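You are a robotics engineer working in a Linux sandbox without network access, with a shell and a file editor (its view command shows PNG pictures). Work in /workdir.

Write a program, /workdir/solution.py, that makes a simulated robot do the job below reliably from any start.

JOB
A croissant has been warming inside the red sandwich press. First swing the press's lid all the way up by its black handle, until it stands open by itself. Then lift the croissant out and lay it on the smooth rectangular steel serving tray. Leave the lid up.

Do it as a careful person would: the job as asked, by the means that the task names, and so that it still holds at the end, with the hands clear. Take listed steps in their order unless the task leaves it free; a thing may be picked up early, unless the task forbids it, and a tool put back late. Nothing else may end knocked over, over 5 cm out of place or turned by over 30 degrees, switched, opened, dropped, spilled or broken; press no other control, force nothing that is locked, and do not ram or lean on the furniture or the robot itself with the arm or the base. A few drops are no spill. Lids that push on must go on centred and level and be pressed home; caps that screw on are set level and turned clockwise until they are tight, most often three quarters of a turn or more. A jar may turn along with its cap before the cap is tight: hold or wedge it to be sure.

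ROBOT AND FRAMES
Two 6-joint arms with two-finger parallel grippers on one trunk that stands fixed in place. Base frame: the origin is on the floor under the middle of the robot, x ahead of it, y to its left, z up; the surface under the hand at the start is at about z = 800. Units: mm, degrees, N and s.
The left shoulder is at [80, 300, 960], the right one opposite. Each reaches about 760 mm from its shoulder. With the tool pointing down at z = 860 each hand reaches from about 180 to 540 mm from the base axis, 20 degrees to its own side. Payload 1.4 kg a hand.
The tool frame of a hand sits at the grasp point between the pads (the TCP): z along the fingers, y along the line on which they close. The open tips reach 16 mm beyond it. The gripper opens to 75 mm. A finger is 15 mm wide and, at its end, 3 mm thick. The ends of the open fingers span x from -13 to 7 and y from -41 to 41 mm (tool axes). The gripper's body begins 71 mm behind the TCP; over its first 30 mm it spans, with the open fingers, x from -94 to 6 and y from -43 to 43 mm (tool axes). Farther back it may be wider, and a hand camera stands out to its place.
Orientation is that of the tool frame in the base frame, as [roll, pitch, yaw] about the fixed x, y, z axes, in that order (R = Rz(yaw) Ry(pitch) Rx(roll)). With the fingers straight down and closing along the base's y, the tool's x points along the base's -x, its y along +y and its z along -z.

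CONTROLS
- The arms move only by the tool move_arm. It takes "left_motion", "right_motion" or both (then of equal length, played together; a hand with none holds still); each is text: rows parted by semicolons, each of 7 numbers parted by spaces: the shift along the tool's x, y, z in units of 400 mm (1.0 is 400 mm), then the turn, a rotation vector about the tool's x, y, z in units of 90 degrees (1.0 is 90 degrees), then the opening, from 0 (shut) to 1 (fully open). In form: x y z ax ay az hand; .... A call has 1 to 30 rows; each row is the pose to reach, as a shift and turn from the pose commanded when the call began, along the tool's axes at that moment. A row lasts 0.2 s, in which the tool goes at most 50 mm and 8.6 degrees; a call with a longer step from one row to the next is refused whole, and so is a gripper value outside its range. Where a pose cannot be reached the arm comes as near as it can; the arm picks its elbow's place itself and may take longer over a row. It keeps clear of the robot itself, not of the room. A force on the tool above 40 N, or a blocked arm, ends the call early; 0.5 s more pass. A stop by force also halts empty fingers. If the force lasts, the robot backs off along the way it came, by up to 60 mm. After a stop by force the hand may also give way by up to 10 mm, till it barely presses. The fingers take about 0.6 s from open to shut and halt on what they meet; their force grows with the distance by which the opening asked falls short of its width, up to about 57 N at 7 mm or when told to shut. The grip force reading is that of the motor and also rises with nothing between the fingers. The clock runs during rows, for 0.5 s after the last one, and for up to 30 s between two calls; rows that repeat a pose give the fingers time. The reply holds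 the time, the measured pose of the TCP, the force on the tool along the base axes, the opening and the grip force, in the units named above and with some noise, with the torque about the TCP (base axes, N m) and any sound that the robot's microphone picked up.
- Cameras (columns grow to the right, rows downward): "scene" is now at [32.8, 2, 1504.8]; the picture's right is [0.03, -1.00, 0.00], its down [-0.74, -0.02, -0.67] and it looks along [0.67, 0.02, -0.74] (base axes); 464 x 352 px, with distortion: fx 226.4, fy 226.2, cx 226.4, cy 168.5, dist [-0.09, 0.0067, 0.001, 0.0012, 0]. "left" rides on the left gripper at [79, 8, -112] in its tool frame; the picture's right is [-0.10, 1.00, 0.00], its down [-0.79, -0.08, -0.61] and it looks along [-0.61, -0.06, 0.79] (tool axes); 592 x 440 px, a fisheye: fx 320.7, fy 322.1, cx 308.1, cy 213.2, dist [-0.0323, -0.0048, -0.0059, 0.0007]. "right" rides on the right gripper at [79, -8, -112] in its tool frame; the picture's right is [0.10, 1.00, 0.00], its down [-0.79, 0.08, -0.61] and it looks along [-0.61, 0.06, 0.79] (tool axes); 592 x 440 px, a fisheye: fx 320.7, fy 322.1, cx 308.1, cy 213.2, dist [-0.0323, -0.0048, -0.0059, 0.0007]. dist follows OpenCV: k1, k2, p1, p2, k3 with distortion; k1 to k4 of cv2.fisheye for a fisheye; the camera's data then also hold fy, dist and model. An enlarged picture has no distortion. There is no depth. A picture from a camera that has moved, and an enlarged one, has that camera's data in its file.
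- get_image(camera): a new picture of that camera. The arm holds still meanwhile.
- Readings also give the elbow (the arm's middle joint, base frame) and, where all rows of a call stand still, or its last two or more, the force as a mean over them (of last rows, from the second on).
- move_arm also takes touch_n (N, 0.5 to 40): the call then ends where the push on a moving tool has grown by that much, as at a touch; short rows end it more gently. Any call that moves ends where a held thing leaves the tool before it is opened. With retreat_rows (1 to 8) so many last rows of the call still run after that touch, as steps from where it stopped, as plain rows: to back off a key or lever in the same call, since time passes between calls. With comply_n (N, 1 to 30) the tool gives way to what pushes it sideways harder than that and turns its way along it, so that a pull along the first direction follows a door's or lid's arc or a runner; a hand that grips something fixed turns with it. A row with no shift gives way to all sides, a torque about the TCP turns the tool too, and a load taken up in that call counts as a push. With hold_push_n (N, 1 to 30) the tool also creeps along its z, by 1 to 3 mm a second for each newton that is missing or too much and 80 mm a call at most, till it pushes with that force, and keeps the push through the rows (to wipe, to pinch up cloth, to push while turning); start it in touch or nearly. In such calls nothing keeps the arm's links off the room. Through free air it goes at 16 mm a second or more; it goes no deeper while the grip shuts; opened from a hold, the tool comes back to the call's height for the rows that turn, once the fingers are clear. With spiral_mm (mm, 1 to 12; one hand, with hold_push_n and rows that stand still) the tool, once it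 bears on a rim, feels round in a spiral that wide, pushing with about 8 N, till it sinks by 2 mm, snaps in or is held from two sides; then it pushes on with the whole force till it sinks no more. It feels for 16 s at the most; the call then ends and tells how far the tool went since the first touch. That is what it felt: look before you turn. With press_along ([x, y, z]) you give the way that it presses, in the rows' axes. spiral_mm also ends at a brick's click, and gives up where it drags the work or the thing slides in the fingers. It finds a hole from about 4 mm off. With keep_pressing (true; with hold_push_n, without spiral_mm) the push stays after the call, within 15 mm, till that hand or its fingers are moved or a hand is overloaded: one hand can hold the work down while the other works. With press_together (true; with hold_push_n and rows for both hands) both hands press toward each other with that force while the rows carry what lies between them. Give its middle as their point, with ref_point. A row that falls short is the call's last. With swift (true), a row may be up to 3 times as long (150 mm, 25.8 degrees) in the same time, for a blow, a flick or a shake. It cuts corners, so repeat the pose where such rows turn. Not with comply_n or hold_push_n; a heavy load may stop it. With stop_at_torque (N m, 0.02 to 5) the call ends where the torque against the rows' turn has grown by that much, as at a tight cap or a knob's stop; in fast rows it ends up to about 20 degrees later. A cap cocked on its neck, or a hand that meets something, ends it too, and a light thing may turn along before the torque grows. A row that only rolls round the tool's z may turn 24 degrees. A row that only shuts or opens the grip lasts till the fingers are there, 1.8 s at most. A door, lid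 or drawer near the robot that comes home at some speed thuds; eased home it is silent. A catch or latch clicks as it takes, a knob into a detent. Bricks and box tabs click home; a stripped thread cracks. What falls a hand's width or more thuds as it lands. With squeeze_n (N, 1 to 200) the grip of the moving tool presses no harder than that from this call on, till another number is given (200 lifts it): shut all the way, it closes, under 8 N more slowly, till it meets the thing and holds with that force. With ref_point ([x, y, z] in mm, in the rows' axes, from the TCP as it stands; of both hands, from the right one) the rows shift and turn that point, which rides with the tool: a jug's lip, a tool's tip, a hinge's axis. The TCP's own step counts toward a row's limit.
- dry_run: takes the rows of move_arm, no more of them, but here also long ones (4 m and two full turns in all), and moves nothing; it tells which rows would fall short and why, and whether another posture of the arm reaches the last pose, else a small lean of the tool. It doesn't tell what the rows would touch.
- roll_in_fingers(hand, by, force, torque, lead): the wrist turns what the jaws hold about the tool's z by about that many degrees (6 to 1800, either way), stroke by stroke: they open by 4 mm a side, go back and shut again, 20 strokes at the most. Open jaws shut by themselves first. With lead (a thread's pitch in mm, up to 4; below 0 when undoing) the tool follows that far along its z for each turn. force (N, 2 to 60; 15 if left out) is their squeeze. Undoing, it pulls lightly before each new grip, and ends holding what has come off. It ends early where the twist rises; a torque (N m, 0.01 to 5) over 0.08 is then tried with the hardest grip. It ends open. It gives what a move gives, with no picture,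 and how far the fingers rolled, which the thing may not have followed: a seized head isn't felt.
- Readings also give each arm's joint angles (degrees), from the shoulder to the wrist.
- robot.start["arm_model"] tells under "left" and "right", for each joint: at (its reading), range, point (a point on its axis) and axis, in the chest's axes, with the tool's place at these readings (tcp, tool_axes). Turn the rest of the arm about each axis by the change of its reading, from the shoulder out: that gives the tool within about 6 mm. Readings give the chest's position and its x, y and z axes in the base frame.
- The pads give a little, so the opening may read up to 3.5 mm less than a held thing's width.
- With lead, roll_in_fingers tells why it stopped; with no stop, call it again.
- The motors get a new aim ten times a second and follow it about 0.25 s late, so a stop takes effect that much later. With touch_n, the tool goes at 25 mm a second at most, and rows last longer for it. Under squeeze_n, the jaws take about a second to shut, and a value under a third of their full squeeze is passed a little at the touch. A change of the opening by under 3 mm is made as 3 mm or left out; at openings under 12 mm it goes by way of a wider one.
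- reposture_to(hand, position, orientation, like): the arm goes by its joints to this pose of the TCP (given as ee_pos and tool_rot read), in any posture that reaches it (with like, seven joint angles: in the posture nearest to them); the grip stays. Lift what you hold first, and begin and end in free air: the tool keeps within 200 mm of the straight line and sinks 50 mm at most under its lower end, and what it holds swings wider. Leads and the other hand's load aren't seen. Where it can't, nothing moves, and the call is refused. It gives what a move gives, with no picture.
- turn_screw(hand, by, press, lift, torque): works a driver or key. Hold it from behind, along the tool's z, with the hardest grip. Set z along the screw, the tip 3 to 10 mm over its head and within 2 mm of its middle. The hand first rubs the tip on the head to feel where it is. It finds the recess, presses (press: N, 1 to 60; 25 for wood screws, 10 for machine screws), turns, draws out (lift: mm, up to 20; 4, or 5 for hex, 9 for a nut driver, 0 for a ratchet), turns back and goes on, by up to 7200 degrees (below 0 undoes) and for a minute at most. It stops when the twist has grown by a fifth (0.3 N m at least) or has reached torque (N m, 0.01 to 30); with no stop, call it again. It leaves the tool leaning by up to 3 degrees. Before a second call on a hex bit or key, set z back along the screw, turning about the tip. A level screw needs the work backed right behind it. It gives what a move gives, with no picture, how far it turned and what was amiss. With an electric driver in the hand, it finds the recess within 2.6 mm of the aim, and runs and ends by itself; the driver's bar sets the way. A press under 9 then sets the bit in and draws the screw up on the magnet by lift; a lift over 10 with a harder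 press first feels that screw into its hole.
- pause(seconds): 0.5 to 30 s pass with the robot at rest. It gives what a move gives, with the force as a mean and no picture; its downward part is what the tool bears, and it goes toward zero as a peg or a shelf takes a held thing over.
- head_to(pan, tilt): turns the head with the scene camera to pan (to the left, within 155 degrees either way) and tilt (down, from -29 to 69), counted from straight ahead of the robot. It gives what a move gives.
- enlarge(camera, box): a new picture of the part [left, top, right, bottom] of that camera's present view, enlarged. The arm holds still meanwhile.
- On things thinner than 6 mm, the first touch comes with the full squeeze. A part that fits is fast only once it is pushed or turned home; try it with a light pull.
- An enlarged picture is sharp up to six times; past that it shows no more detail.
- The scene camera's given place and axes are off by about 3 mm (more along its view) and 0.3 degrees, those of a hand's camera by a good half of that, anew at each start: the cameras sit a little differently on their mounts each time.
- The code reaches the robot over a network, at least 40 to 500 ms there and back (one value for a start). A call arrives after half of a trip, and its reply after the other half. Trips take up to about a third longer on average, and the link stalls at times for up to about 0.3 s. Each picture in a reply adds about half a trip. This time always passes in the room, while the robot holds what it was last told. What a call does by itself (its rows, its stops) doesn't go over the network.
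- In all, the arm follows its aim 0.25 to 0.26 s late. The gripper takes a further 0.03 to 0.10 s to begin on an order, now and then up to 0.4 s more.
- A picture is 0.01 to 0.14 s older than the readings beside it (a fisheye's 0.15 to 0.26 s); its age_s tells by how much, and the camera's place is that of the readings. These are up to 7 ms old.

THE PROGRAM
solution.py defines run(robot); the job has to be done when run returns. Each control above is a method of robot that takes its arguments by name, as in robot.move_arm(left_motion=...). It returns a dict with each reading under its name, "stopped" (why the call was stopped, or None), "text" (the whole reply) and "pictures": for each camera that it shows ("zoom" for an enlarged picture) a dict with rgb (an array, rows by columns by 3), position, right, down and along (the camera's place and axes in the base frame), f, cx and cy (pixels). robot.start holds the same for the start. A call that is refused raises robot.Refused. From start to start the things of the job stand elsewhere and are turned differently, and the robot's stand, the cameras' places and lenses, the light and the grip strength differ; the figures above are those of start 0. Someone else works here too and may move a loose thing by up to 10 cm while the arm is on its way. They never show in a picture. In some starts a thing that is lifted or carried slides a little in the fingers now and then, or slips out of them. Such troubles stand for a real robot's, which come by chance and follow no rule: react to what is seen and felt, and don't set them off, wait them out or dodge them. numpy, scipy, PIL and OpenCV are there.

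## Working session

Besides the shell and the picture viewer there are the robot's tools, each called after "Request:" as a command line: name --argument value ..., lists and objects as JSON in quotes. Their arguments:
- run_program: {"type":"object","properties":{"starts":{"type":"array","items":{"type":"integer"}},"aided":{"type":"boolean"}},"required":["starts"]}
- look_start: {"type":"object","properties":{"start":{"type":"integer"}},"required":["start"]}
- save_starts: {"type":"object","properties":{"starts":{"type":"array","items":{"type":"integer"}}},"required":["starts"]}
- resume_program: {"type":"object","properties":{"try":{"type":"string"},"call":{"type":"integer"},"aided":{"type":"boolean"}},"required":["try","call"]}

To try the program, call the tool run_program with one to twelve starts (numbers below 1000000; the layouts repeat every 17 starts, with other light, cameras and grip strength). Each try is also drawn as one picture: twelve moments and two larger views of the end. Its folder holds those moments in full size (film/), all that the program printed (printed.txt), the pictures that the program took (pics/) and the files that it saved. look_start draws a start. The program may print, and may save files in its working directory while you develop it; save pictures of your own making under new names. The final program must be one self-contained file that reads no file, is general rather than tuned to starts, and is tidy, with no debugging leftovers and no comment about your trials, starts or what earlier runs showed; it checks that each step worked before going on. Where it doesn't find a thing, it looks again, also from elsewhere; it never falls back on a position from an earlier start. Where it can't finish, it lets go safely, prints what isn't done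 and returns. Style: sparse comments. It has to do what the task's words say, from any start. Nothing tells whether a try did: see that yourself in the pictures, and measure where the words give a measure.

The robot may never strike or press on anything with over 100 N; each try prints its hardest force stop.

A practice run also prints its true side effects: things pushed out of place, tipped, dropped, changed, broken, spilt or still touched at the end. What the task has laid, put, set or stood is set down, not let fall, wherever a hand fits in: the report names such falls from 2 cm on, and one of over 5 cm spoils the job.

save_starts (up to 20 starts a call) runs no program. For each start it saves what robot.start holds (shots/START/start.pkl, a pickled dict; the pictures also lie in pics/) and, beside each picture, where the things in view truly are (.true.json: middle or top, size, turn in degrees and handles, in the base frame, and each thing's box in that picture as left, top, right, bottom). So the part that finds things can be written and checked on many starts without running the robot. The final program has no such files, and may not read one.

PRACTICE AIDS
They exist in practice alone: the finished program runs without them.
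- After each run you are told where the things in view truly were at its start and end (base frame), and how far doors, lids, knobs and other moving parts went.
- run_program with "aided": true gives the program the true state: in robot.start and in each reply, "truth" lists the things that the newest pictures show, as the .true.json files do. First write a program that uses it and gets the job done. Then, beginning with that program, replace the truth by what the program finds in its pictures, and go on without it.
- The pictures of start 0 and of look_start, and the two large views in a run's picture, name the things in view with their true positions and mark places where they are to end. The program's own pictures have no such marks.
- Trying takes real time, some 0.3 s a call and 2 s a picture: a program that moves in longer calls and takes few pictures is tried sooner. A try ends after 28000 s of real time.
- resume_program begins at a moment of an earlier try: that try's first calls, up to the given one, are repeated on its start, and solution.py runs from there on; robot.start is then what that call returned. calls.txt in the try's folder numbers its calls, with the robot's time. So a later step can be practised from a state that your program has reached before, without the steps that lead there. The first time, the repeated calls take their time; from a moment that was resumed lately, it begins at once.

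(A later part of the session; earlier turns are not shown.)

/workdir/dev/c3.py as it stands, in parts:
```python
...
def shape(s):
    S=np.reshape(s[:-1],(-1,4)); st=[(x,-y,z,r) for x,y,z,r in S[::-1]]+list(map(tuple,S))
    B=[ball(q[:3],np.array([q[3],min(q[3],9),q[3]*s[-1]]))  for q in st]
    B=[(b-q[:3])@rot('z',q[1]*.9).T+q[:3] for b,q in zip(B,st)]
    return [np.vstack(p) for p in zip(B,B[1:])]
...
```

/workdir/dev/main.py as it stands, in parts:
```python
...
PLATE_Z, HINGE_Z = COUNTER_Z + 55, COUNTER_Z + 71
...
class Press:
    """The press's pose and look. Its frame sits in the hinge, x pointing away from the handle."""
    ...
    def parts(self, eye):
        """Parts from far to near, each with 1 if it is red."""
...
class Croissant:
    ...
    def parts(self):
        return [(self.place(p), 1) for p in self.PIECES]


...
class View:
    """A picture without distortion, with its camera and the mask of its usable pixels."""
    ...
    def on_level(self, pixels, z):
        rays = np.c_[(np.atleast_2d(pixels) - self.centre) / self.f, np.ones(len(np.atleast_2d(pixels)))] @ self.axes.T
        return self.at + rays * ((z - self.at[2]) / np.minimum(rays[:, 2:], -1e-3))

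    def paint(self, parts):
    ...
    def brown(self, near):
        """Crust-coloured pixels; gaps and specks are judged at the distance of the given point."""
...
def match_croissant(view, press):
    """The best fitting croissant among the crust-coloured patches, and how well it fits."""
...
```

```bash
cd /workdir; cp dev/final_v1.py solution.py; awk '/search.spot_croissant/{f=1} f' runs/023_start999983/log.txt | cut -c1-200 | head -75
```

```text
  pic 12 search.spot_croissant
    match_croissant [517.  189.1 873.   -0.2] 0.81
  pic 13 search.spot_croissant
    match_croissant [534.4 189.7 873.  125.3] 0.57
  pic 14 <genexpr>.tray_near
    match_tray [ 404.6 -141.1] 12.0 0.53
  pic 15 <genexpr>.tray_near
    match_tray [ 402.5 -132.8] 14.0 0.42
  pic 16 serve.move_croissant
    bottles [1430.3 -207.5] [ 472.  -357.7] [2166.8 1206.1] [3183.5 1732. ] [1803.5 1163.4]
    plan_pick left 123 [532.2 188.1 880.6] [ 27.9  19.8 -94. ] [63.  70.1 33.5]
    plan_lay left 324 [379.8 -85.7 830. ] [ 31.5  15.1 -93.7] [52.3 79.6 30.4]
    plan_pick left 67 [533.3 189.4 879. ] [ 17.1   5.8 -98.3] [-79.8 -57.7 -17.3]
    plan_lay left 119 [ 409.3 -117.6  829.1] [ 15.4 -29.  -94.4] [-56.2  76.  -32.5]
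    plan_pick right None
    plan_pick right None
    plan_pick left 67 [533.3 189.4 879. ] [ 17.1   5.8 -98.3] [-79.8 -57.7 -17.3]
l pick.travel t67 p [507.9 177.1 943.8] lead [ 1.5 -0.5  1.5] [ 0.3 -0.1  0.3] F [-10.   3.  -3.] w 75.0 sl 21  
  pic 17 pick.sight
    match_hand [ 5.3 12.4 -3.4] [  0.1  -0.4 -11.4] 0.76
    plan_pick left 94 [532.7 189.6 881.1] [ 20.1   1.6 -97.9] [-79.3 -58.4 -17.3]
l pick.steer t68 p [516.3 176.3 921.3] lead [ 2.9 -0.1  8. ] [-0.3 -1.2  0.7] F [ 8. -2.  1.] w 75.0 sl 32  
l pick.steer t69 p [517.6 177.5 927.9] lead [ 3.7 -1.2  8.6] [-0.4 -1.5  0.5] F [-6.  1. -3.] w 75.0 sl 32  
  pic 18 pick.sight
    match_hand [ 4.4  8.5 -0.9] [  0.1  -1.  -12.9] 0.75
l pick.steer t71 p [525.1 179.4 920.3] lead [-0.6  0.6 -6.6] [-0.   0.9  0.5] F [0. 0. 2.] w 75.0 sl 36  
l pick.steer t72 p [522.4 180.9 906.6] lead [-0.3  0.3 -3.7] [-0.   0.6  0.5] F [-4.  0.  0.] w 75.0 sl 36  
  pic 19 pick.sight ('croissant', [519.0, 190.0, 873.0], '')
    match_hand [5.7 5.2 1.4] [  0.2  -1.6 -13.8] 0.79
l pick.steer t73 p [523.8 182.6 896. ] lead [ 0.9  1.8 -7.5] [-0.1  0.7  0.6] F [ 4. -1.  2.] w 75.0 sl 40  
l pick.steer t74 p [524.3 184.6 891.1] lead [ 1.5  1.3 -8.2] [-0.2  0.5  0.4] F [-3.  0.  1.] w 75.0 sl 40  
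l pick.steer t75 p [524.6 184.6 882.1] lead [  4.    1.1 -10.7] [ 0.2 -0.1  0.4] F [ 7. -3.  6.] w 75.0 sl 42  
l pick.steer t76 p [525.  184.6 881. ] lead [  6.    0.9 -12. ] [ 0.5 -0.6  0.2] F [-5.  0.  4.] w 75.0 sl 42  
l move_croissant.pick t81 p [519.2 188.2 878.7] lead [11.8 -2.7 -9.7] [-0.7 -1.7  0.4] F [ 3. -0.  6.] w 44.6 sl 42  
l pick.steer t83 p [525.3 185.9 900.6] lead [-0.2  0.9 -0.8] [-0.1  0.2  0.1] F [-8.  2. -3.] w 37.5 sl 33  
l pick.steer t84 p [519.6 188.5 900.5] lead [-0.6  0.6  3.4] [-0.2 -0.2 -0. ] F [-8.  2. -3.] w 37.5 sl 33  
  pic 20 g.holds_croissant ('croissant', [516.0, 191.0, 891.0], '')
    holds_croissant left True
  pic 21 recheck_tray.tray_near ('croissant', [516.0, 191.0, 891.0], '')
    match_tray [ 406.2 -148.4] 12.0 0.62
    plan_lay left 103 [407.4 -89.5 828.5] [ 10.8 -20.6 -97.3] [-73.5  64.2 -21.8]
l carry.travel t88 p [402.  -91.4 862. ] lead [-2.3 -1.  -2.9] [-0.1  0.5 -0.6] F [-6.  5. -1.] w 33.8 sl 10  
  pic 22 g.holds_croissant ('croissant', [400.0, -79.0, 845.0], '')
    holds_croissant left True
  pic 23 recheck_tray.tray_near ('croissant', [400.0, -78.0, 845.0], '')
    match_tray [ 394.3 -140.3] 10.0 0.58
l set_down.steer t91 p [401.5 -93.7 854.1] lead [-2.1 -2.  -4. ] [-0.3  0.3 -0.6] F [-9. 10. -2.] w 33.8 sl 9  
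l lay.set_down t92 p [400.3 -93.6 840.2] lead [-0.9 -2.1  1.9] [-0.4 -0.1 -0.4] F [-2.  1. -0.] w 30.4 sl 11  
l lay.set_down t93 p [400.  -95.  838.2] lead [-0.6 -0.7 -1.6] [-0.2  0.  -0.2] F [ 4. -4.  2.] w 30.4 sl 12  
l lay.set_down t94 p [400.2 -95.  835.5] lead [-0.8 -0.7 -4.4] [-0.3 -0.  -0.3] F [ 1. -1.  2.] w 30.4 sl 13  
l lay.set_down t95 p [399.9 -95.4 833. ] lead [-0.5 -0.3 -7.4] [-0.2  0.  -0.2] F [ 0. -1.  5.] w 30.4 sl 14  
l lay.set_down t96 p [399.6 -94.5 835.8] lead [-0.2 -1.2 -1.2] [-0.2 -0.1 -0.2] F [-2.  3.  0.] w 30.1 sl 12  
l lay.set_down t97 p [400.2 -96.3 838.6] lead [-0.8  0.6 -2.8] [-0.   0.3 -0.2] F [-4.  5. -0.] w 52.1 sl 12  
l lay.set_down t98 p [400.5 -96.7 840. ] lead [-1.1  1.  -3. ] [ 0.3  0.1 -0.3] F [-4.  4. -1.] w 75.0 sl 12  
l serve.move_croissant t99 p [400.5 -96.7 840. ] lead [-1.1  1.  -3. ] [ 0.3  0.1 -0.3] F [-4.  3. -1.] w 75.0 sl 12  
l move_croissant.withdraw t100 p [391.  -82.9 885.9] lead [ 1.2 -1.5  9.6] [-0.7 -0.8 -0.4] F [-2.  2. -2.] w 75.0 sl 7  
l withdraw.travel t105 p [228.  379.2 958.5] lead [2.  0.8 1.5] [ 0.2 -0.2 -0.2] F [-1. -4. -2.] w 75.0 sl 40  
  pic 24 see_press.track_press ('croissant', [408.0, -76.0, 819.0], '')
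    match_press [678.6 189.6  -0.1 100.5] 0.73
  pic 25 search.spot_croissant
    match_croissant [404.8 -76.9 821.  -75.5] 0.75
  pic 26 search.spot_croissant
    match_croissant [402.5 -77.8 821.  -75.4] 0.88
  pic 27 <genexpr>.tray_near
    match_tray [ 406.2 -148.4] 12.0 0.58
  pic 28 <genexpr>.tray_near
    match_tray [ 406.1 -147.4] 14.0 0.45
```

```bash
cd /workdir; cat > dev/t12.py <<'EOF'
import pickle,glob,cv2,numpy as np,sys,time
sys.path.insert(0,'/workdir/dev'); from main import *
ims=[]
for a in sys.argv[1:]:
    d,ids=a.split(':'); R=pickle.load(open('/workdir/runs/'+d+'/rec.pkl','rb'))
    for i in map(int,ids.split(',')):
        tag,r,h=R[i]; v=View(r['pictures']['zoom']); it,m=match_croissant(v,Press(*h['press']))
        near=v.on_level(np.array(v.valid.shape[::-1]) / 2, PLATE_Z)[0]; crust=v.brown(near)*v.valid
        im=v.rgb[:,:,::-1].copy(); raw=im.copy()
        for k,c in((crust,(0,255,0)),(v.paint(it.parts()),(255,0,255))): cv2.drawContours(im,cv2.findContours((k>.5).astype(np.uint8),1,1)[0],-1,c,2)
        print(d,i,im.shape,m)
        for x in(raw,im):
            x=cv2.resize(x,(480,int(480*x.shape[0]/x.shape[1])),interpolation=cv2.INTER_AREA)[:380]; ims.append(np.pad(x,((0,380-x.shape[0]),(0,0),(0,0))))
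while len(ims)%4: ims.append(ims[0]*0)
cv2.imwrite('/workdir/dev/m0.png',np.vstack([np.hstack(ims[k:k+4]) for k in range(0,len(ims),4)]))
EOF
grep -n spot_croissant runs/018_start57/log.txt | head -2; python dev/t12.py 023_start999983:12,13 018_start57:10,11
```

```text
42:  pic 10 search.spot_croissant
44:  pic 11 search.spot_croissant
023_start999983 12 (354, 464, 3) 0.8142985105514526
023_start999983 13 (354, 464, 3) 0.5720810294151306
018_start57 10 (354, 464, 3) 0.8542290329933167
018_start57 11 (354, 464, 3) 0.7498428225517273
```

View /workdir/dev/m0.png

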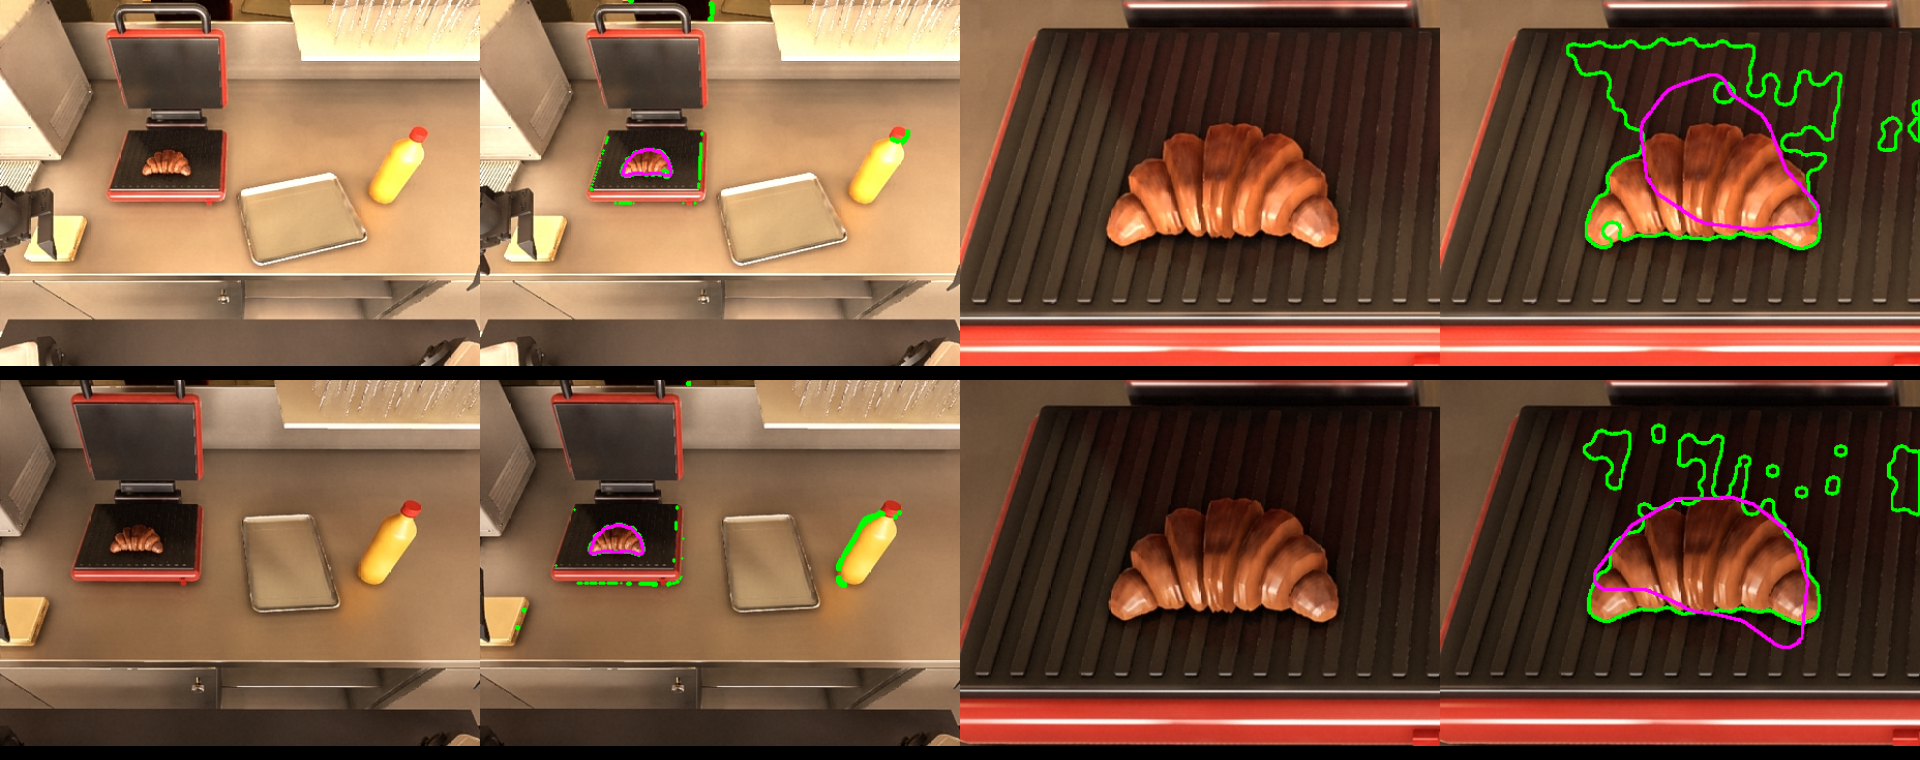

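```bash
cd /workdir && md5sum solution.py dev/final_v1.py dev/main.py && wc -l solution.py && cat solution.py
```

```text
6ce374f6424c6ed8f37a82ba85127523  solution.py
6ce374f6424c6ed8f37a82ba85127523  dev/final_v1.py
6ce374f6424c6ed8f37a82ba85127523  dev/main.py
937 solution.py
"""Opens the sandwich press by its handle and lays the croissant on the serving tray."""
import copy

import cv2
import numpy as np
from scipy.ndimage import binary_fill_holes
from scipy.spatial.transform import Rotation

UP = np.array([0., 0., 1.])
COUNTER_Z = 800.
PLATE_Z, HINGE_Z = COUNTER_Z + 55, COUNTER_Z + 71
LID_SHUT, LID_BALANCES, LID_UP, LID_OPEN = 4., 85., 94., 100.
REACH_MARGIN = 14.
TIP_GAP = 5.
LIFT = 26.
SQUEEZE = 4.


class Trouble(Exception):
    """A step did not work out."""


# ---------------------------------------------------------------- geometry

def rot(axes, degrees):
    return Rotation.from_euler(axes, degrees, degrees=True).as_matrix()


def turn(vector):
    return Rotation.from_rotvec(vector, degrees=True).as_matrix()


def turn_of(matrix):
    return Rotation.from_matrix(matrix).as_rotvec(degrees=True)


def length(vector):
    return float(np.linalg.norm(vector))


def tool(pitch, yaw=0., roll=0.):
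    """Tool orientation; pitch 0 points ahead, 90 straight down."""
    return rot('z', yaw) @ rot('y', pitch - 90) @ np.diag([-1., 1., -1.]) @ rot('z', roll)


def posture(shoulder, p, R):
    """Room left to full stretch or to a joint limit (mm; negative out of reach), and the wrist's roll."""
    upper, fore, link = 264., 252.3, 74.
    wrist = p + R @ [-44., 0., -166.3] - shoulder
    radius = length(wrist[:2])
    out = np.array([wrist[0], wrist[1], 0.]) / radius
    across = np.cross(UP, out)
    z = R[:, 2]
    dip = (np.arctan2(z @ out, z[2]) + .8) % (2 * np.pi) - .8
    r, h = radius - 20 - link * np.sin(dip), wrist[2] - link * np.cos(dip)
    span = np.hypot(r, h)

    def corner(a, b, opposite):
        return np.degrees(np.arccos(np.clip((a * a + b * b - opposite ** 2) / (2 * a * b), -1, 1)))

    lift = np.degrees(np.arctan2(r, h)) - corner(upper, span, fore)
    elbow = 193.8 - corner(upper, fore, span)
    bend = np.degrees(dip) - lift - elbow
    swing = np.degrees(np.arcsin(np.clip(z @ across, -1, 1)))
    x = np.cross(across, out * np.sin(dip) + UP * np.cos(dip))
    roll = np.degrees(np.arctan2(np.cross(x, R[:, 0]) @ z, x @ R[:, 0]))
    joints = min(lift + 88, 118 - lift, 175 - elbow, 88 - abs(bend), 88 - abs(swing), 118 - abs(roll))
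    return min(upper + fore - span, 2 * joints), roll


# ---------------------------------------------------------------- shapes, as lists of convex point sets

def ball(middle, radius):
    k = np.arange(80) + .5
    z = 1 - k / 40
    r = np.sqrt(1 - z * z)
    return np.add(middle, 1.015 * np.c_[r * np.cos(2.39996 * k), r * np.sin(2.39996 * k), z] * radius)


def rod(a, b, radius):
    return np.vstack([ball(a, radius), ball(b, radius)])


def block(xs, ys, zs):
    return np.array([[x, y, z] for x in xs for y in ys for z in zs], float)


def rounded(xs, half_y, zs, corner, top, bottom):
    a = np.radians(np.linspace(0, 90, 4))
    rings = [(zs[1] - top + top * np.sin(t), top * (1 - np.cos(t))) for t in a]
    rings += [(zs[0] + bottom - bottom * np.sin(t), bottom * (1 - np.cos(t))) for t in a]
    return np.array([[x + sx * (corner - inset) * np.cos(t), sy * (half_y - corner + (corner - inset) * np.sin(t)), z]
                     for z, inset in rings for x, sx in ((xs[0] + corner, -1), (xs[1] - corner, 1))
                     for sy in (-1, 1) for t in a])


class Press:
    """The press's pose and look. Its frame sits in the hinge, x pointing away from the handle."""
    BAR = np.array([-301., 0., 14.5])
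    BODY = rounded((-247.5, -18.3), 148.7, (-59.4, -23.7), 16.7, 16.7, 13.3)
    SWITCH = block((-260, -248), (-117, -103), (-54, -33))
    PLATE = rounded((-234.9, -24.3), 136.5, (-23.7, -21.6), 8, 1, .1)
    COVER = rounded((-246.7, -20.6), 148.3, (6.2, 43.1), 19.8, 12.9, 13.9)
    TOP_PLATE = rounded((-232.5, -24.2), 135.4, (-3.4, 6.2), 8, .1, 1)
    LOOP = [(-256, -106), (-278, -106), (-294, -98), (-301, -81), (-301, 81), (-294, 98), (-278, 106), (-256, 106)]
    HANDLE = [rod((*a, 14.5), (*b, 14.5), 9.5) for a, b in zip(LOOP, LOOP[1:])]

    def __init__(self, x, y, yaw, lid):
        self.state = np.array([x, y, yaw, lid], float)
        self.hinge, self.yaw, self.lid = np.array([x, y, HINGE_Z]), yaw, lid
        self.axes = rot('z', yaw)

    def place(self, points, lid=0.):
        return self.hinge + np.asarray(points, float) @ (self.axes @ rot('y', lid)).T

    def local(self, point):
        return (point - self.hinge) @ self.axes

    def bar(self, lid, side=0.):
        return self.place(self.BAR + [0, side, 0], lid)

    def lid_for(self, bar):
        x, _, z = self.local(bar)
        return np.degrees(np.arctan2(z, -x) - np.arctan2(self.BAR[2], -self.BAR[0]))

    def parts(self, eye):
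        """Parts from far to near, each with 1 if it is red."""
        base = [(self.place(p), red) for p, red in ((self.BODY, 1), (self.SWITCH, 1), (self.PLATE, 0))]
        lid = [(self.COVER, 1)] + [(p, 0) for p in self.HANDLE]
        from_above = self.local(eye) @ rot('y', self.lid)[:, 2] > 0
        lid.insert(0 if from_above else len(lid), (self.TOP_PLATE, 0))
        axes = self.axes @ rot('y', self.lid)
        return base + [(self.hinge + p @ axes.T, red) for p, red in lid]

    def solid(self):
        return [(p, 1) for p, _ in self.parts(self.hinge)]

    def support(self, point):
        """The height of the surface under a point."""
        x, y, _ = self.local(point)
        return PLATE_Z if -245 < x < 0 and abs(y) < 145 else Tray.FLOOR_Z

    def touches(self, points, gap):
        here = self.local(points)
        on_lid = here @ rot('y', self.lid)
        body = (np.abs(here - [-125, 0, -58]) < np.add([135, 149, 42], gap)).all(1)
        lid = (np.abs(on_lid - [-145, 0, 18]) < np.add([166, 149, 25], gap)).all(1)
        return bool((body | lid).any())


class Croissant:
    """The croissant's pose and look. Its frame sits in the thickest part, x pointing away from the horns."""
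    HEIGHT = 18.
    SECTIONS = [(0, 4.3, 0, 34.3), (-3.3, 22.7, -.8, 30.2), (-11.4, 39.3, -4.7, 20.2), (-25.1, 53.5, -12.9, 8.1)]
    DISCS = [ball((0, 0, 0), (r, min(r, 9), .71 * r)) @ rot('z', .9 * side * y).T + (x, side * y, z)
             for side, order in ((-1, SECTIONS[::-1]), (1, SECTIONS)) for x, y, z, r in order]
    PIECES = [np.vstack(pair) for pair in zip(DISCS, DISCS[1:])]
    OUTLINE = np.array([(x, side * y, 0.) for x, y in ((34, 10), (24, 36), (0, 55), (-30, 62)) for side in (-1, 1)])

    def __init__(self, x, y, z, yaw):
        self.middle, self.axes = np.array([x, y, z], float), rot('z', yaw)

    def place(self, points):
        return self.middle + points @ self.axes.T

    def parts(self):
        return [(self.place(p), 1) for p in self.PIECES]


class Tray:
    HALF = np.array([100., 140.])
    FLOOR_Z, RIM_Z = COUNTER_Z + 3, COUNTER_Z + 10

    def __init__(self, middle, yaw):
        self.middle, self.yaw, self.axes = np.array([*middle, self.FLOOR_Z]), yaw, rot('z', yaw)

    def margin(self, points):
        """How far the outermost of the points lies inside the rim."""
        return float((self.HALF - np.abs((points - self.middle) @ self.axes)[..., :2]).min())


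# ---------------------------------------------------------------- pictures

class View:
    """A picture without distortion, with its camera and the mask of its usable pixels."""

    def __init__(self, picture):
        self.at = np.array(picture['position'], float)
        self.axes = np.array([picture[k] for k in ('right', 'down', 'along')], float).T
        self.f, self.centre = picture['f'], np.array([picture['cx'], picture['cy']])
        self.rgb = np.ascontiguousarray(picture['rgb'])
        self.valid = np.ones(self.rgb.shape[:2], np.float32)
        if picture.get('model') == 'fisheye':
            self.f, self.centre = 260., np.array([259.5, 219.5])
            flat = np.array([[self.f, 0, self.centre[0]], [0, self.f, self.centre[1]], [0, 0, 1]])
            maps = cv2.fisheye.initUndistortRectifyMap(lens(picture), np.array(picture['dist'], float), np.eye(3),
                                                       flat, (520, 360), cv2.CV_32FC1)
            self.rgb = cv2.remap(self.rgb, *maps, cv2.INTER_LINEAR)
            self.valid = np.floor(cv2.remap(self.valid, *maps, cv2.INTER_LINEAR) + .01)

    def project(self, points):
        d = (np.atleast_2d(points) - self.at) @ self.axes
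        return self.centre + self.f * d[:, :2] / d[:, 2:]

    def on_level(self, pixels, z):
        rays = np.c_[(np.atleast_2d(pixels) - self.centre) / self.f, np.ones(len(np.atleast_2d(pixels)))] @ self.axes.T
        return self.at + rays * ((z - self.at[2]) / np.minimum(rays[:, 2:], -1e-3))

    def paint(self, parts):
        image = np.zeros(self.valid.shape, np.uint8)
        for points, value in parts:
            points = points[(points - self.at) @ self.axes[:, 2] > 8]
            if len(points) > 2:
                outline = cv2.convexHull(np.clip(self.project(points) * 16, -1e5, 1e5).round().astype(np.int32))
                cv2.fillConvexPoly(image, outline, 255 * value, cv2.LINE_AA, 4)
        return image.astype(np.float32) / 255

    def hide(self, parts, border=0):
        self.valid = self.valid * (cv2.dilate(self.paint(parts), np.ones((2 * border + 1,) * 2)) < .5)
        return self

    def moved(self, shift, twist, about):
        view = copy.copy(self)
        view.at, view.axes = about + twist @ (self.at - about) + shift, twist @ self.axes
        return view

    def channels(self):
        return cv2.split(cv2.GaussianBlur(self.rgb.astype(np.float32), (0, 0), .7))

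    def red(self):
        r, g, _ = self.channels()
        excess = r - 1.5 * g
        strong = excess[(excess > 10) & (r > 2.2 * g)]
        full = np.percentile(strong, 60) if len(strong) > 50 else 100.
        return np.clip((excess / full - .1) / .3, 0, 1)

    def yellow(self):
        r, g, b = self.channels()
        return ((g - b > .52 * (r - b)) & (r - b > .48 * (r + 40))).astype(np.float32)

    def brown(self, near):
        """Crust-coloured pixels; gaps and specks are judged at the distance of the given point."""
        r, g, b = self.channels()
        hue = (g - b) / np.maximum(r - b, 1)
        mask = np.clip(((r - g) / (r + g + 60) - .15) / .05, 0, 1)
        mask *= np.clip((hue - .15) / .06, 0, 1) * np.clip((.55 - hue) / .1, 0, 1)
        for operation, mm in ((cv2.MORPH_OPEN, 1.5), (cv2.MORPH_CLOSE, 8), (cv2.MORPH_OPEN, 6)):
            size = 2 * int(round(mm / 2 * self.f / length(near - self.at))) + 1
            mask = cv2.morphologyEx(mask, operation, cv2.getStructuringElement(cv2.MORPH_ELLIPSE, (size, size)))
        return mask

    def ridged(self, near):
        """Pixels with fine structure around them, which reflections in the steel lack."""
        scale = self.f / length(near - self.at)
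        fine, coarse = (cv2.GaussianBlur(np.log(self.channels()[0] + 20), (0, 0), mm * scale) for mm in (.7, 2))
        return cv2.GaussianBlur(np.abs(fine - coarse), (0, 0), 3 * scale) > .01


def lens(picture):
    return np.array([[picture['f'], 0, picture['cx']], [0, picture.get('fy', picture['f']), picture['cy']], [0, 0, 1.]])


def soften(image, blur):
    k = max(2, int(blur))
    return cv2.GaussianBlur(cv2.resize(image, None, fx=1 / k, fy=1 / k, interpolation=cv2.INTER_AREA), (0, 0), blur / k)


def fit(draw, seen, valid, start, steps, spread, blurs, prior=None):
    """Gauss-Newton fit, coarse to fine, of the mask draw(x) to the seen one. Returns x and the misfit."""
    x = np.array(start, float)
    prior = x.copy() if prior is None else prior
    hold = np.diag(1 / np.square(np.array(spread, float)))
    for blur in blurs:
        def residual(y):
            return soften((draw(y) - seen) * valid, blur).ravel()

        r = residual(x)
        deltas = np.diag(np.multiply(steps, max(1, blur / 4)))
        J = np.array([(residual(x + d) - residual(x - d)) / (2 * d.sum()) for d in deltas])
        weighted = J * (6 / (1 + (r / .3) ** 2))
        x = x - np.linalg.solve(weighted @ J.T + hold, weighted @ r + hold @ (x - prior))
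    return x, float(np.square((draw(x) - seen) * valid).sum())


def overlap(drawn, seen, valid, near=12):
    """Intersection over union, counting only what is seen close to the drawn shape."""
    around = cv2.dilate(drawn, np.ones((2 * near + 1,) * 2)) * valid
    return float((np.minimum(drawn, seen) * around).sum() / ((np.maximum(drawn, seen) * around).sum() + 100))


def match_press(view, guesses):
    seen = view.red()

    def draw(x):
        return view.moved(x[4] * UP, np.eye(3), view.at).paint(Press(*x[:4]).parts(view.at))

    steps, spread = (1.5, 1.5, .5, .5, 2), (80, 80, 15, 20, 3)
    rough = [fit(draw, seen, view.valid, (*g, 0), steps, spread, (24, 24, 16, 10, 6)) for g in guesses]
    x, _ = fit(draw, seen, view.valid, min(rough, key=lambda r: r[1])[0], steps, spread, (6, 4, 4, 2, 2, 2))
    return Press(*x[:4]), overlap(draw(x), seen, view.valid)


def blobs(mask):
    count, labels, stats, _ = cv2.connectedComponentsWithStats((mask > .5).astype(np.uint8))
    return [(labels == k).astype(np.float32) for k in 1 + np.argsort(-stats[1:, 4])[:5] if stats[k, 4] > 60]


def match_croissant(view, press):
    """The best fitting croissant among the crust-coloured patches, and how well it fits."""
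    near = view.on_level(np.array(view.valid.shape[::-1]) / 2, PLATE_Z)[0]
    view.hide(press.parts(view.at), round(3 * view.f / length(near - view.at)))
    crust = view.brown(near)
    best = (None, 0.)
    for blob in blobs(crust * view.valid):
        pixels = np.argwhere(blob)[:, ::-1]
        z = press.support(view.on_level(pixels.mean(0), PLATE_Z + Croissant.HEIGHT)[0]) + Croissant.HEIGHT
        points = view.on_level(pixels, z)[:, :2]
        middle = points.mean(0)
        sizes, directions = np.linalg.eigh(np.cov(points.T))
        if not (12 < np.sqrt(sizes[1]) < 60 and sizes[0] > 36 and 230 < middle[0] < 810):
            continue
        seen = crust * cv2.dilate(blob, np.ones((5, 5)))

        def draw(x):
            return view.paint(Croissant(x[0], x[1], z, x[2]).parts())

        yaw = np.degrees(np.arctan2(directions[1, 0], directions[0, 0]))
        fits = [fit(draw, seen, view.valid, (*middle, yaw + flip), (1, 1, 1.5), (30, 30, 30), (10, 6, 4, 3, 2, 2))
                for flip in (0, 180)]
        x, _ = min(fits, key=lambda f: f[1])
        match = overlap(draw(x), seen, view.valid, 25)
        if match > best[1]:
            best = (Croissant(x[0], x[1], z, x[2]), match)
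    return best


def bottles(view):
    """Where tall yellow things stand on the counter, from how their outlines stretch away from the camera."""
    feet = []
    for blob in blobs(view.yellow() * view.valid):
        rays = (view.on_level(np.argwhere(blob)[:, ::-1], COUNTER_Z) - view.at)[:, :2]
        near, far = np.percentile(np.linalg.norm(rays, axis=1), [1, 99])
< truncated lines 348-636 >
...back in (50, 0)):
            return False
        arm.move(opening=0, hold=2, squeeze_n=20)
        return self.holds_handle()

    def holds_handle(self):
        return 12 < self.left.width < 30

    def swing(self, goal, closing=False):
        """Moves the held lid along its arc until the hand reads the goal angle or stops following."""
        arm, stalled = self.left, 0
        for _ in range(40):
            now = self.felt_lid(closing)
            along = self.press.bar(now + .5) - self.press.bar(now - .5)
            along /= length(along)
            lead = arm.aim_p - arm.p
            if abs(goal - now) < 1.2 or not self.holds_handle() or stalled > 6 or lead @ along < -20:
                break
            p, R = arm.as_read(*self.handle_pose(now + np.clip(goal - now, -9, 9), closing))
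            keep = np.interp(now, [45, 75], [.75, 0])
            lead = keep * lead + (np.interp(now, [45, 75], [.75, .6]) - keep) * (lead @ along) * along
            moved = arm.move([(p + lead, turn(keep * turn_of(arm.aim_R @ arm.R.T)) @ R)], step=15, angle=3)
            if not moved or abs(self.felt_lid(closing) - now) < 1:
                stalled += 1 if moved else 3

    def raise_lid(self):
        arm, regripped = self.left, False
        self.swing(80)
        for _ in range(8):
            if not self.holds_handle():
                break
            felt = self.felt_lid()
            lid = self.see_press(felt - 10, felt + 5).lid
            arm.shift = arm.shift + self.press.bar(lid) - self.press.bar(self.felt_lid())
            goal = min(lid + 12, 97.5)
            while goal > lid and arm.slack(*arm.as_read(*self.handle_pose(goal))) < 8:
                goal -= .5
            if goal >= lid + 2:
                self.swing(goal)
            elif LID_BALANCES < lid < LID_UP and not regripped:
                # At full stretch, a new grip nearer the fingertips takes the lid the rest of the way.
                arm.move(opening=.45, hold=2)
                arm.steer(arm.p - 30 * arm.R[:, 2], arm.R, tries=1, step=15)
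                arm.move(opening=0, hold=2)
                regripped = True
            else:
                break

    def release_handle(self):
        """A lid that would fall is lowered first."""
        if self.holds_handle() and self.press.lid < LID_BALANCES:
            self.swing(LID_SHUT + 1, closing=True)
        self.left.move(opening=.65, hold=4)
        self.withdraw(self.left, 85)

    def open_lid(self):
        attempts = 0
        while self.see_press(LID_SHUT, LID_OPEN).lid < LID_UP:
            attempts += 1
            if attempts > 4:
                raise Trouble('I cannot get the lid to stand open')
            try:
                if self.take_handle():
                    self.raise_lid()
            finally:
                self.release_handle()

    # the croissant

    def spot_croissant(self):
        item, match = match_croissant(self.zoom(block((260, 780), (-480, 480), (COUNTER_Z, 880))), self.press)
        if match > .35:
            item, match = match_croissant(self.zoom(item.middle + block((-90, 90), (-110, 110), (-20, 20))), self.press)
        return item if match > .5 else None

    def tray_near(self, middle, expected=None):
        view = self.zoom(np.array([*middle, COUNTER_Z]) + block((-250, 250), (-300, 300), (0, 15)))
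        return match_tray(view.hide(self.press.solid()), middle, expected)

    def spot_tray(self):
        tray, match = max((self.tray_near(np.array([510., y])) for y in (-180, 180)), key=lambda found: found[1])
        return tray if match > .44 else None

    def recheck_tray(self, tray):
        """The same tray if it has stayed, a new one if it has moved, None if that is unclear."""
        now, match = self.tray_near(tray.middle[:2], tray)
        return tray if length(now.middle - tray.middle) < 18 else now if match > .45 else None

    def is_free(self, arm, p, R, reach=REACH_MARGIN):
        """Whether the arm reaches this true pose with the hand clear of the press and of bottles."""
        hand = p + Arm.HAND @ R.T
        return (arm.slack(*arm.as_read(p, R)) >= reach and not self.press.touches(hand, 12)
                and all(np.linalg.norm(hand[:, :2] - foot, axis=1).min() > 70 for foot in self.bottles))

    def plan_pick(self, arm, item, side):
        """The most upright grasp across the croissant's middle with the camera to one side, as (cost, p, R)."""
        options = [(across ** 2 + .12 * (along - 12 * side) ** 2 + .8 * (yaw - 90) ** 2, across, along, yaw)
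                   for across in range(-30, 31, 3) for along in range(-35, 36, 5) for yaw in (90, 78, 102)]
        for cost, across, along, yaw in sorted(options):
            R = item.axes @ rot('xy', (-along, across)) @ tool(90, side * yaw)
            height = TIP_GAP - (Arm.TIPS @ R[2]).min() - item.HEIGHT
            p = item.middle + R[:, 2] * height / R[2, 2]
            if self.is_free(arm, p, R) and self.is_free(arm, p - 70 * R[:, 2], R, REACH_MARGIN - 4):
                return cost, p, R
        return None

    def plan_lay(self, arm, grip, roll, tray):
        """Where to hold the hand so that the croissant lies well inside the rim and nearly level."""
        middle, axes = grip
        across = np.cross(UP, arm.inward(tray.middle))
        spots = tray.middle + block(range(-70, 71, 10), range(-100, 101, 10), [Croissant.HEIGHT]) @ tray.axes.T
        options = []
        for yaw in range(-180, 180, 12):
            outline = Croissant.OUTLINE @ rot('z', yaw).T
            margins = np.array([tray.margin(spot + outline) for spot in spots])
            for tilt in range(0, 37, 3):
                R = turn(across * tilt) @ rot('z', yaw) @ axes.T
                rolling = arm.roll(tray.middle, R) - roll
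                costs = tilt ** 2 + np.maximum(55 - margins, 0) ** 2 + .008 * rolling ** 2
                hands = spots - R @ middle + UP * tilt * .25
                fits = [k for k in np.argsort(np.linalg.norm(hands - arm.shoulder, axis=1)) if margins[k] > 14]
                if fits and arm.slack(*arm.as_read(hands[fits[0]], R)) >= REACH_MARGIN:
                    options += [(costs[k] + .02 * length(spots[k] - tray.middle) ** 2, hands[k], R) for k in fits]
        return next((o for o in sorted(options, key=lambda o: o[0]) if self.is_free(arm, *o[1:])), None)

    def sight(self, arm, item, spread, yaw_spread):
        """Corrects the hand's offset by the croissant in its camera; returns the change, or None without a match."""
        view = arm.look()
        crust = view.brown(item.middle)
        expected = cv2.GaussianBlur(view.moved(arm.shift, arm.twist, arm.p).paint(item.parts()), (0, 0), 20)
        patches = blobs(crust * view.valid)
        if not patches:
            return None
        seen = crust * cv2.dilate(max(patches, key=lambda b: (b * expected).sum()), np.ones((9, 9)))
        if seen.sum() > 1.25 * expected.sum():
            seen = seen * binary_fill_holes((seen > .5) & view.ridged(item.middle))
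        before = arm.shift
        for height_spread in (spread, .05):
            spreads = (spread, spread, height_spread, .5, .5, yaw_spread)
            shift, twist, match = match_hand(view, arm, item.parts(), seen, spreads, (40, 40, 24, 24, 16, 10, 6, 4, 4))
            if match > .87 or -16 < shift[2] < 13:
                break
            # The patch's size gives a height that the hand cannot have, so the height is held.
            arm.shift = np.array([*before[:2], np.clip(shift[2], -12, 8)])
        if match < .6 or length(shift) > 55 or length(turn_of(twist)) > 22:
            return None
        arm.shift, arm.twist = shift, twist
        return length(shift - before)

    def pick(self, arm, item, side):
        """Grips and lifts the croissant. Returns its middle and axes in the tool frame, or None."""
        _, p, R = self.plan_pick(arm, item, side)
        view_point = p - 70 * R[:, 2] + 15 * R[:, 0]
        above = np.array([*(view_point + 80 * arm.inward(p))[:2], 985])
        if not arm.travel([arm.as_read(above, R), arm.as_read(view_point, R)], opening=1):
            return None
        plan = self.plan_pick(arm, item, side) if self.sight(arm, item, 25, 5) is not None else None
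        if plan is None:
            return None
        _, p, R = plan
        for back in (45, 28):
            for _ in range(3):
                arm.steer(*arm.as_read(p - back * R[:, 2], R), tolerance=5, tries=2, step=15)
                change = self.sight(arm, item, 10, 1.5)
                if change is None:
                    return None
                if change < 5:
                    break
        arm.steer(*arm.as_read(p - 11 * R[:, 2], R), tolerance=5, tries=2, step=10)
        arm.steer(*arm.as_read(p, R), tries=2, step=8)
        if length(arm.true_pose()[0] - p) > 16:
            return None
        arm.move(opening=0, hold=12, squeeze_n=SQUEEZE)
        hand, axes = arm.true_pose()
        arm.steer(arm.p + LIFT * UP, arm.R, tolerance=6, tries=2, step=10)
        # A large sideways offset may be the croissant's own, so only a usual amount is kept.
        arm.shift[:2] *= 15 / max(15, length(arm.shift[:2]))
        if self.holds_croissant(arm):
            return (item.middle - hand) @ axes, axes.T @ item.axes
        if arm.width > 10:
            self.set_down(arm, hand, axes)
        return None

    def holds_croissant(self, arm):
        if not 10 < arm.width < 70:
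            return False
        view = arm.look()
        between = view.paint([(ball(arm.p, 20), 1)]) * view.valid
        return (view.brown(arm.p) * between).sum() > .25 * between.sum()

    def carry(self, arm, grip, p, R):
        """Takes the croissant to just above a pose, keeping low. False if the arm stopped on the way."""
        load = np.vstack([Arm.HAND, grip[0] + (Croissant.OUTLINE - UP * Croissant.HEIGHT) @ grip[1].T])
        poses = []
        for q, Q in arm.line(arm.true_pose(), (p, R), 25, 12):
            q[2] = p[2] + 32
            while self.press.touches(q + load @ Q.T, 20) and q[2] < 930:
                q[2] += 5
            for _ in range(15):
                if arm.slack(*arm.as_read(q, Q)) < 8:
                    q = q + 3 * arm.inward(q)
            poses.append(arm.as_read(q, Q))
        return arm.travel(poses, step=28, angle=6.5)

    def set_down(self, arm, p, R):
        """Lowers the croissant until the hand stops following, and lets go."""
        p, R = arm.as_read(p, R)
        arm.steer(p + 26 * UP, R, tolerance=5, tries=2, step=12)
        arm.move([(arm.aim_p - 8 * UP, arm.aim_R)], step=8)
        heights = [arm.p[2]]
        while len(heights) < 14 and (len(heights) < 4 or heights[-4] - heights[-1] > 8) and arm.width > 10:
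            if not arm.move([(arm.aim_p - 5.5 * UP, arm.aim_R)]):
                break
            heights.append(arm.p[2])
        held = arm.width > 10
        arm.move([(arm.aim_p + 9 * UP, arm.aim_R)])
        # The lower finger of a leaning hand sinks as it opens, so the hand rises with it.
        rise = abs(arm.R[2, 1]) * (75 - arm.width) / 2
        for opening in np.linspace(arm.width / 75, 1, 3)[1:]:
            arm.move([(arm.aim_p + rise / 2 * UP, arm.aim_R)], opening=opening, hold=1)
        return held

    def lay(self, arm, grip, tray):
        """Lays the held croissant on the tray, or else within the other arm's reach, or else back where it was."""
        p, R = arm.true_pose()
        home = (p - LIFT * UP, R)
        try:
            tray = self.recheck_tray(tray) or tray
            for _ in range(4):
                roll = arm.roll(arm.p, arm.R)
                plan = self.plan_lay(arm, grip, roll, tray)
                relay = not plan and Tray(self.press.place([-335, -60, 0])[:2], self.press.yaw)
                plan = plan or self.plan_lay(arm, grip, roll, relay)
                arrived = plan and self.carry(arm, grip, *plan[1:])
                if not plan or not self.holds_croissant(arm):
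                    break
                if arrived:
                    now = tray if relay else self.recheck_tray(tray)
                    if now is tray:
                        return self.set_down(arm, *plan[1:])
                    if now is None:
                        self.carry(arm, grip, *home)
                        now = self.spot_tray()
                    if now is None:
                        break
                    tray = now
            return False
        finally:
            if arm.opening < 1 and arm.width > 10:
                self.carry(arm, grip, *home)
                self.set_down(arm, *home)

    def choose_grasp(self, item, tray):
        """The best arm and side; those already tried with the croissant at this place count as worse."""
        tried = [grasp for grasp, place in self.tried if length(place - item.middle) < 15]
        costs = {}
        for arm in (self.left, self.right):
            arm.shift, arm.twist = np.zeros(3), np.eye(3)
            for side in (1, -1):
                pick = self.plan_pick(arm, item, side)
                if pick:
                    cost, p, R = pick
                    lay = self.plan_lay(arm, ((item.middle - p) @ R, R.T @ item.axes), arm.roll(p, R), tray)
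                    costs[arm, side] = 4 * cost + (lay[0] if lay else 1e4) + 1200 * tried.count((arm, side)) ** 2
        if not costs:
            raise Trouble('the croissant is out of reach')
        return min(costs, key=costs.get)

    def move_croissant(self, item, tray):
        self.bottles = bottles(self.zoom())
        arm, side = self.choose_grasp(item, tray)
        self.tried.append(((arm, side), item.middle))
        try:
            grip = self.pick(arm, item, side)
            return grip is not None and self.lay(arm, grip, tray)
        finally:
            arm.move(opening=1, hold=2)
            self.withdraw(arm, 60)

    def serve(self):
        """Moves the croissant until it is seen inside the tray's rim after being set down."""
        laid = False
        for attempt in range(9):
            self.open_lid()
            item = self.search('croissant', self.spot_croissant)
            tray = self.search('serving tray', self.spot_tray)
            if laid and tray.margin(item.place(item.OUTLINE)) > 4:
                return
            if attempt < 8:
                laid = self.move_croissant(item, tray)
        raise Trouble('the croissant did not end up on the tray')

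    def do(self):
        self.withdraw(self.right)
        self.withdraw(self.left)
        self.face(0, 49)
        self.serve()


def run(robot):
    job = Job(robot)
    try:
        job.do()
        print('Done: the lid stands open and the croissant lies on the tray.')
    except (Trouble, robot.Refused) as trouble:
        lid = '' if job.press and job.press.lid >= LID_UP else 'the lid does not stand open, and '
        print('Not done: %sthe croissant is not known to lie on the tray (%s).' % (lid, trouble))
```

```bash
cd /workdir && cat dev/b.sh; echo ----; cat dev/t12.py; echo ----; cat dev/t5.py; echo ----; cat dev/t10.py; echo ----; cat dev/ends.py; ls; ls runs 2>/dev/null | tail -5
```

```text
cd /workdir; cat dev/p1.py dev/p2.py dev/p3.py > dev/main.py; cat dev/main.py dev/hooks.py > solution.py; python -m pyflakes dev/main.py 2>/dev/null; python -c "import sys;sys.path.insert(0,\"dev\");import main"
----
import pickle,glob,cv2,numpy as np,sys,time
sys.path.insert(0,'/workdir/dev'); from main import *
ims=[]
for a in sys.argv[1:]:
    d,ids=a.split(':'); R=pickle.load(open('/workdir/runs/'+d+'/rec.pkl','rb'))
    for i in map(int,ids.split(',')):
        tag,r,h=R[i]; v=View(r['pictures']['zoom']); it,m=match_croissant(v,Press(*h['press']))
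        near=v.on_level(np.array(v.valid.shape[::-1]) / 2, PLATE_Z)[0]; crust=v.brown(near)*v.valid
        im=v.rgb[:,:,::-1].copy(); raw=im.copy()
        for k,c in((crust,(0,255,0)),(v.paint(it.parts()),(255,0,255))): cv2.drawContours(im,cv2.findContours((k>.5).astype(np.uint8),1,1)[0],-1,c,2)
        print(d,i,im.shape,m)
        for x in(raw,im):
            x=cv2.resize(x,(480,int(480*x.shape[0]/x.shape[1])),interpolation=cv2.INTER_AREA)[:380]; ims.append(np.pad(x,((0,380-x.shape[0]),(0,0),(0,0))))
while len(ims)%4: ims.append(ims[0]*0)
cv2.imwrite('/workdir/dev/m0.png',np.vstack([np.hstack(ims[k:k+4]) for k in range(0,len(ims),4)]))
----
import pickle,glob,cv2,numpy as np,sys,time
sys.path.insert(0,'/workdir/dev'); from main import *
from multiprocessing import Pool
cv2.setNumThreads(1)
def one(d):
    R=pickle.load(open(d+'/rec.pkl','rb')); out=[]
    for i,(tag,r,h) in enumerate(R):
        if 'spot_croissant' not in tag or len(out)>=6: continue
        v=View(r['pictures']['zoom']); T=[t for t in r['truth'] if 'croissant' in t['name']]
        if not T: continue
        t=time.time(); it,m=match_croissant(v,Press(*h['press']))
        e=(it.middle-T[0]['centre']) if it else np.zeros(3)
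        out.append('%.2f%s(%d,%d,%d)'%(m,'',*e))
    return d[-11:]+' '+' '.join(out)+' %.1fs'%(time.time()-t)
with Pool(4) as p:
    for l in p.map(one,sorted(sum([glob.glob('/workdir/runs/'+a+'_*') for a in sys.argv[1:]],[]))): print(l)
----
import pickle,glob,cv2,numpy as np,sys,time
sys.path.insert(0,'/workdir/dev'); import main; from main import *
from multiprocessing import Pool
cv2.setNumThreads(1)
np.set_printoptions(precision=0,suppress=True,linewidth=200)
class FR:
    def __init__(s,h,r): s.start=h; s.r=r
    def get_image(s,camera): return s.r
mh=main.match_hand; L=[]
def spy(*a): r=mh(*a); L.append(r); return r
main.match_hand=spy; ridged=View.ridged
def one(d):
    R=pickle.load(open(d+'/rec.pkl','rb')); out=[]; n=0
    for i,(tag,r,h) in enumerate(R):
        if 'spot_croissant' in tag and i+1<len(R) and 'spot_croissant' not in R[i+1][0]:
            item,m=match_croissant(View(r['pictures']['zoom']),Press(*h['press'])); k=0
        if 'sight' in tag and n<8 and item is not None:
            k+=1
            if k>2 or (item.middle[2]>850)!=(sys.argv[1]=='plate'): continue
            n+=1; side=list(r['pictures'])[0]; o=[]
            for gate in (0,1):
                View.ridged=ridged if gate else (lambda s,n:1)
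                arm=Arm(FR(h,r),side); c=Job.sight(None,arm,item,25,5)
                o.append('%s %.0f %.2f%s'%(L[-1][0],turn_of(L[-1][1])[2],L[-1][2],'X' if c is None else ''))
            out.append(' -> '.join(o))
    return d[-12:]+' '+' | '.join(out[:2 if sys.argv[1]=='plate' else 4]) if out else None
with Pool(4) as p:
    for l in p.map(one,sorted(sum([glob.glob('/workdir/runs/'+a+'_*') for a in sys.argv[2:]],[]))):
        if l: print(l)
----
import glob,sys,cv2,numpy as np
ims=[]
for d in sorted(glob.glob('/workdir/runs/'+sys.argv[1]+'_*')):
    im=cv2.imread(sorted(glob.glob(d+'/pics/*zoom*.png'))[-3]); h,w=im.shape[:2]; s=min(260/w,260/h)
    a=cv2.resize(im,None,fx=s,fy=s,interpolation=cv2.INTER_AREA); a=np.pad(a,((0,261-a.shape[0]),(0,261-a.shape[1]),(0,0)))
    f=cv2.imread(sorted(glob.glob(d+'/film/*.png'))[-1]); f=cv2.resize(f,(int(261*f.shape[1]/f.shape[0]),261),interpolation=cv2.INTER_AREA)
    x=np.hstack([f,a]); cv2.putText(x,d.split('start')[-1],(3,16),0,.55,(0,255,0),2); ims.append(x)
while len(ims)%3: ims.append(ims[0]*0)
cv2.imwrite('/workdir/dev/m0.png',np.vstack([np.hstack(ims[k:k+3]) for k in range(0,len(ims),3)]))
dev
dev_bak3
pics
runs
shots
solution.py
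start0
022_start53381
022_start777001
022_start98764
022_start999983
023_start999983
```

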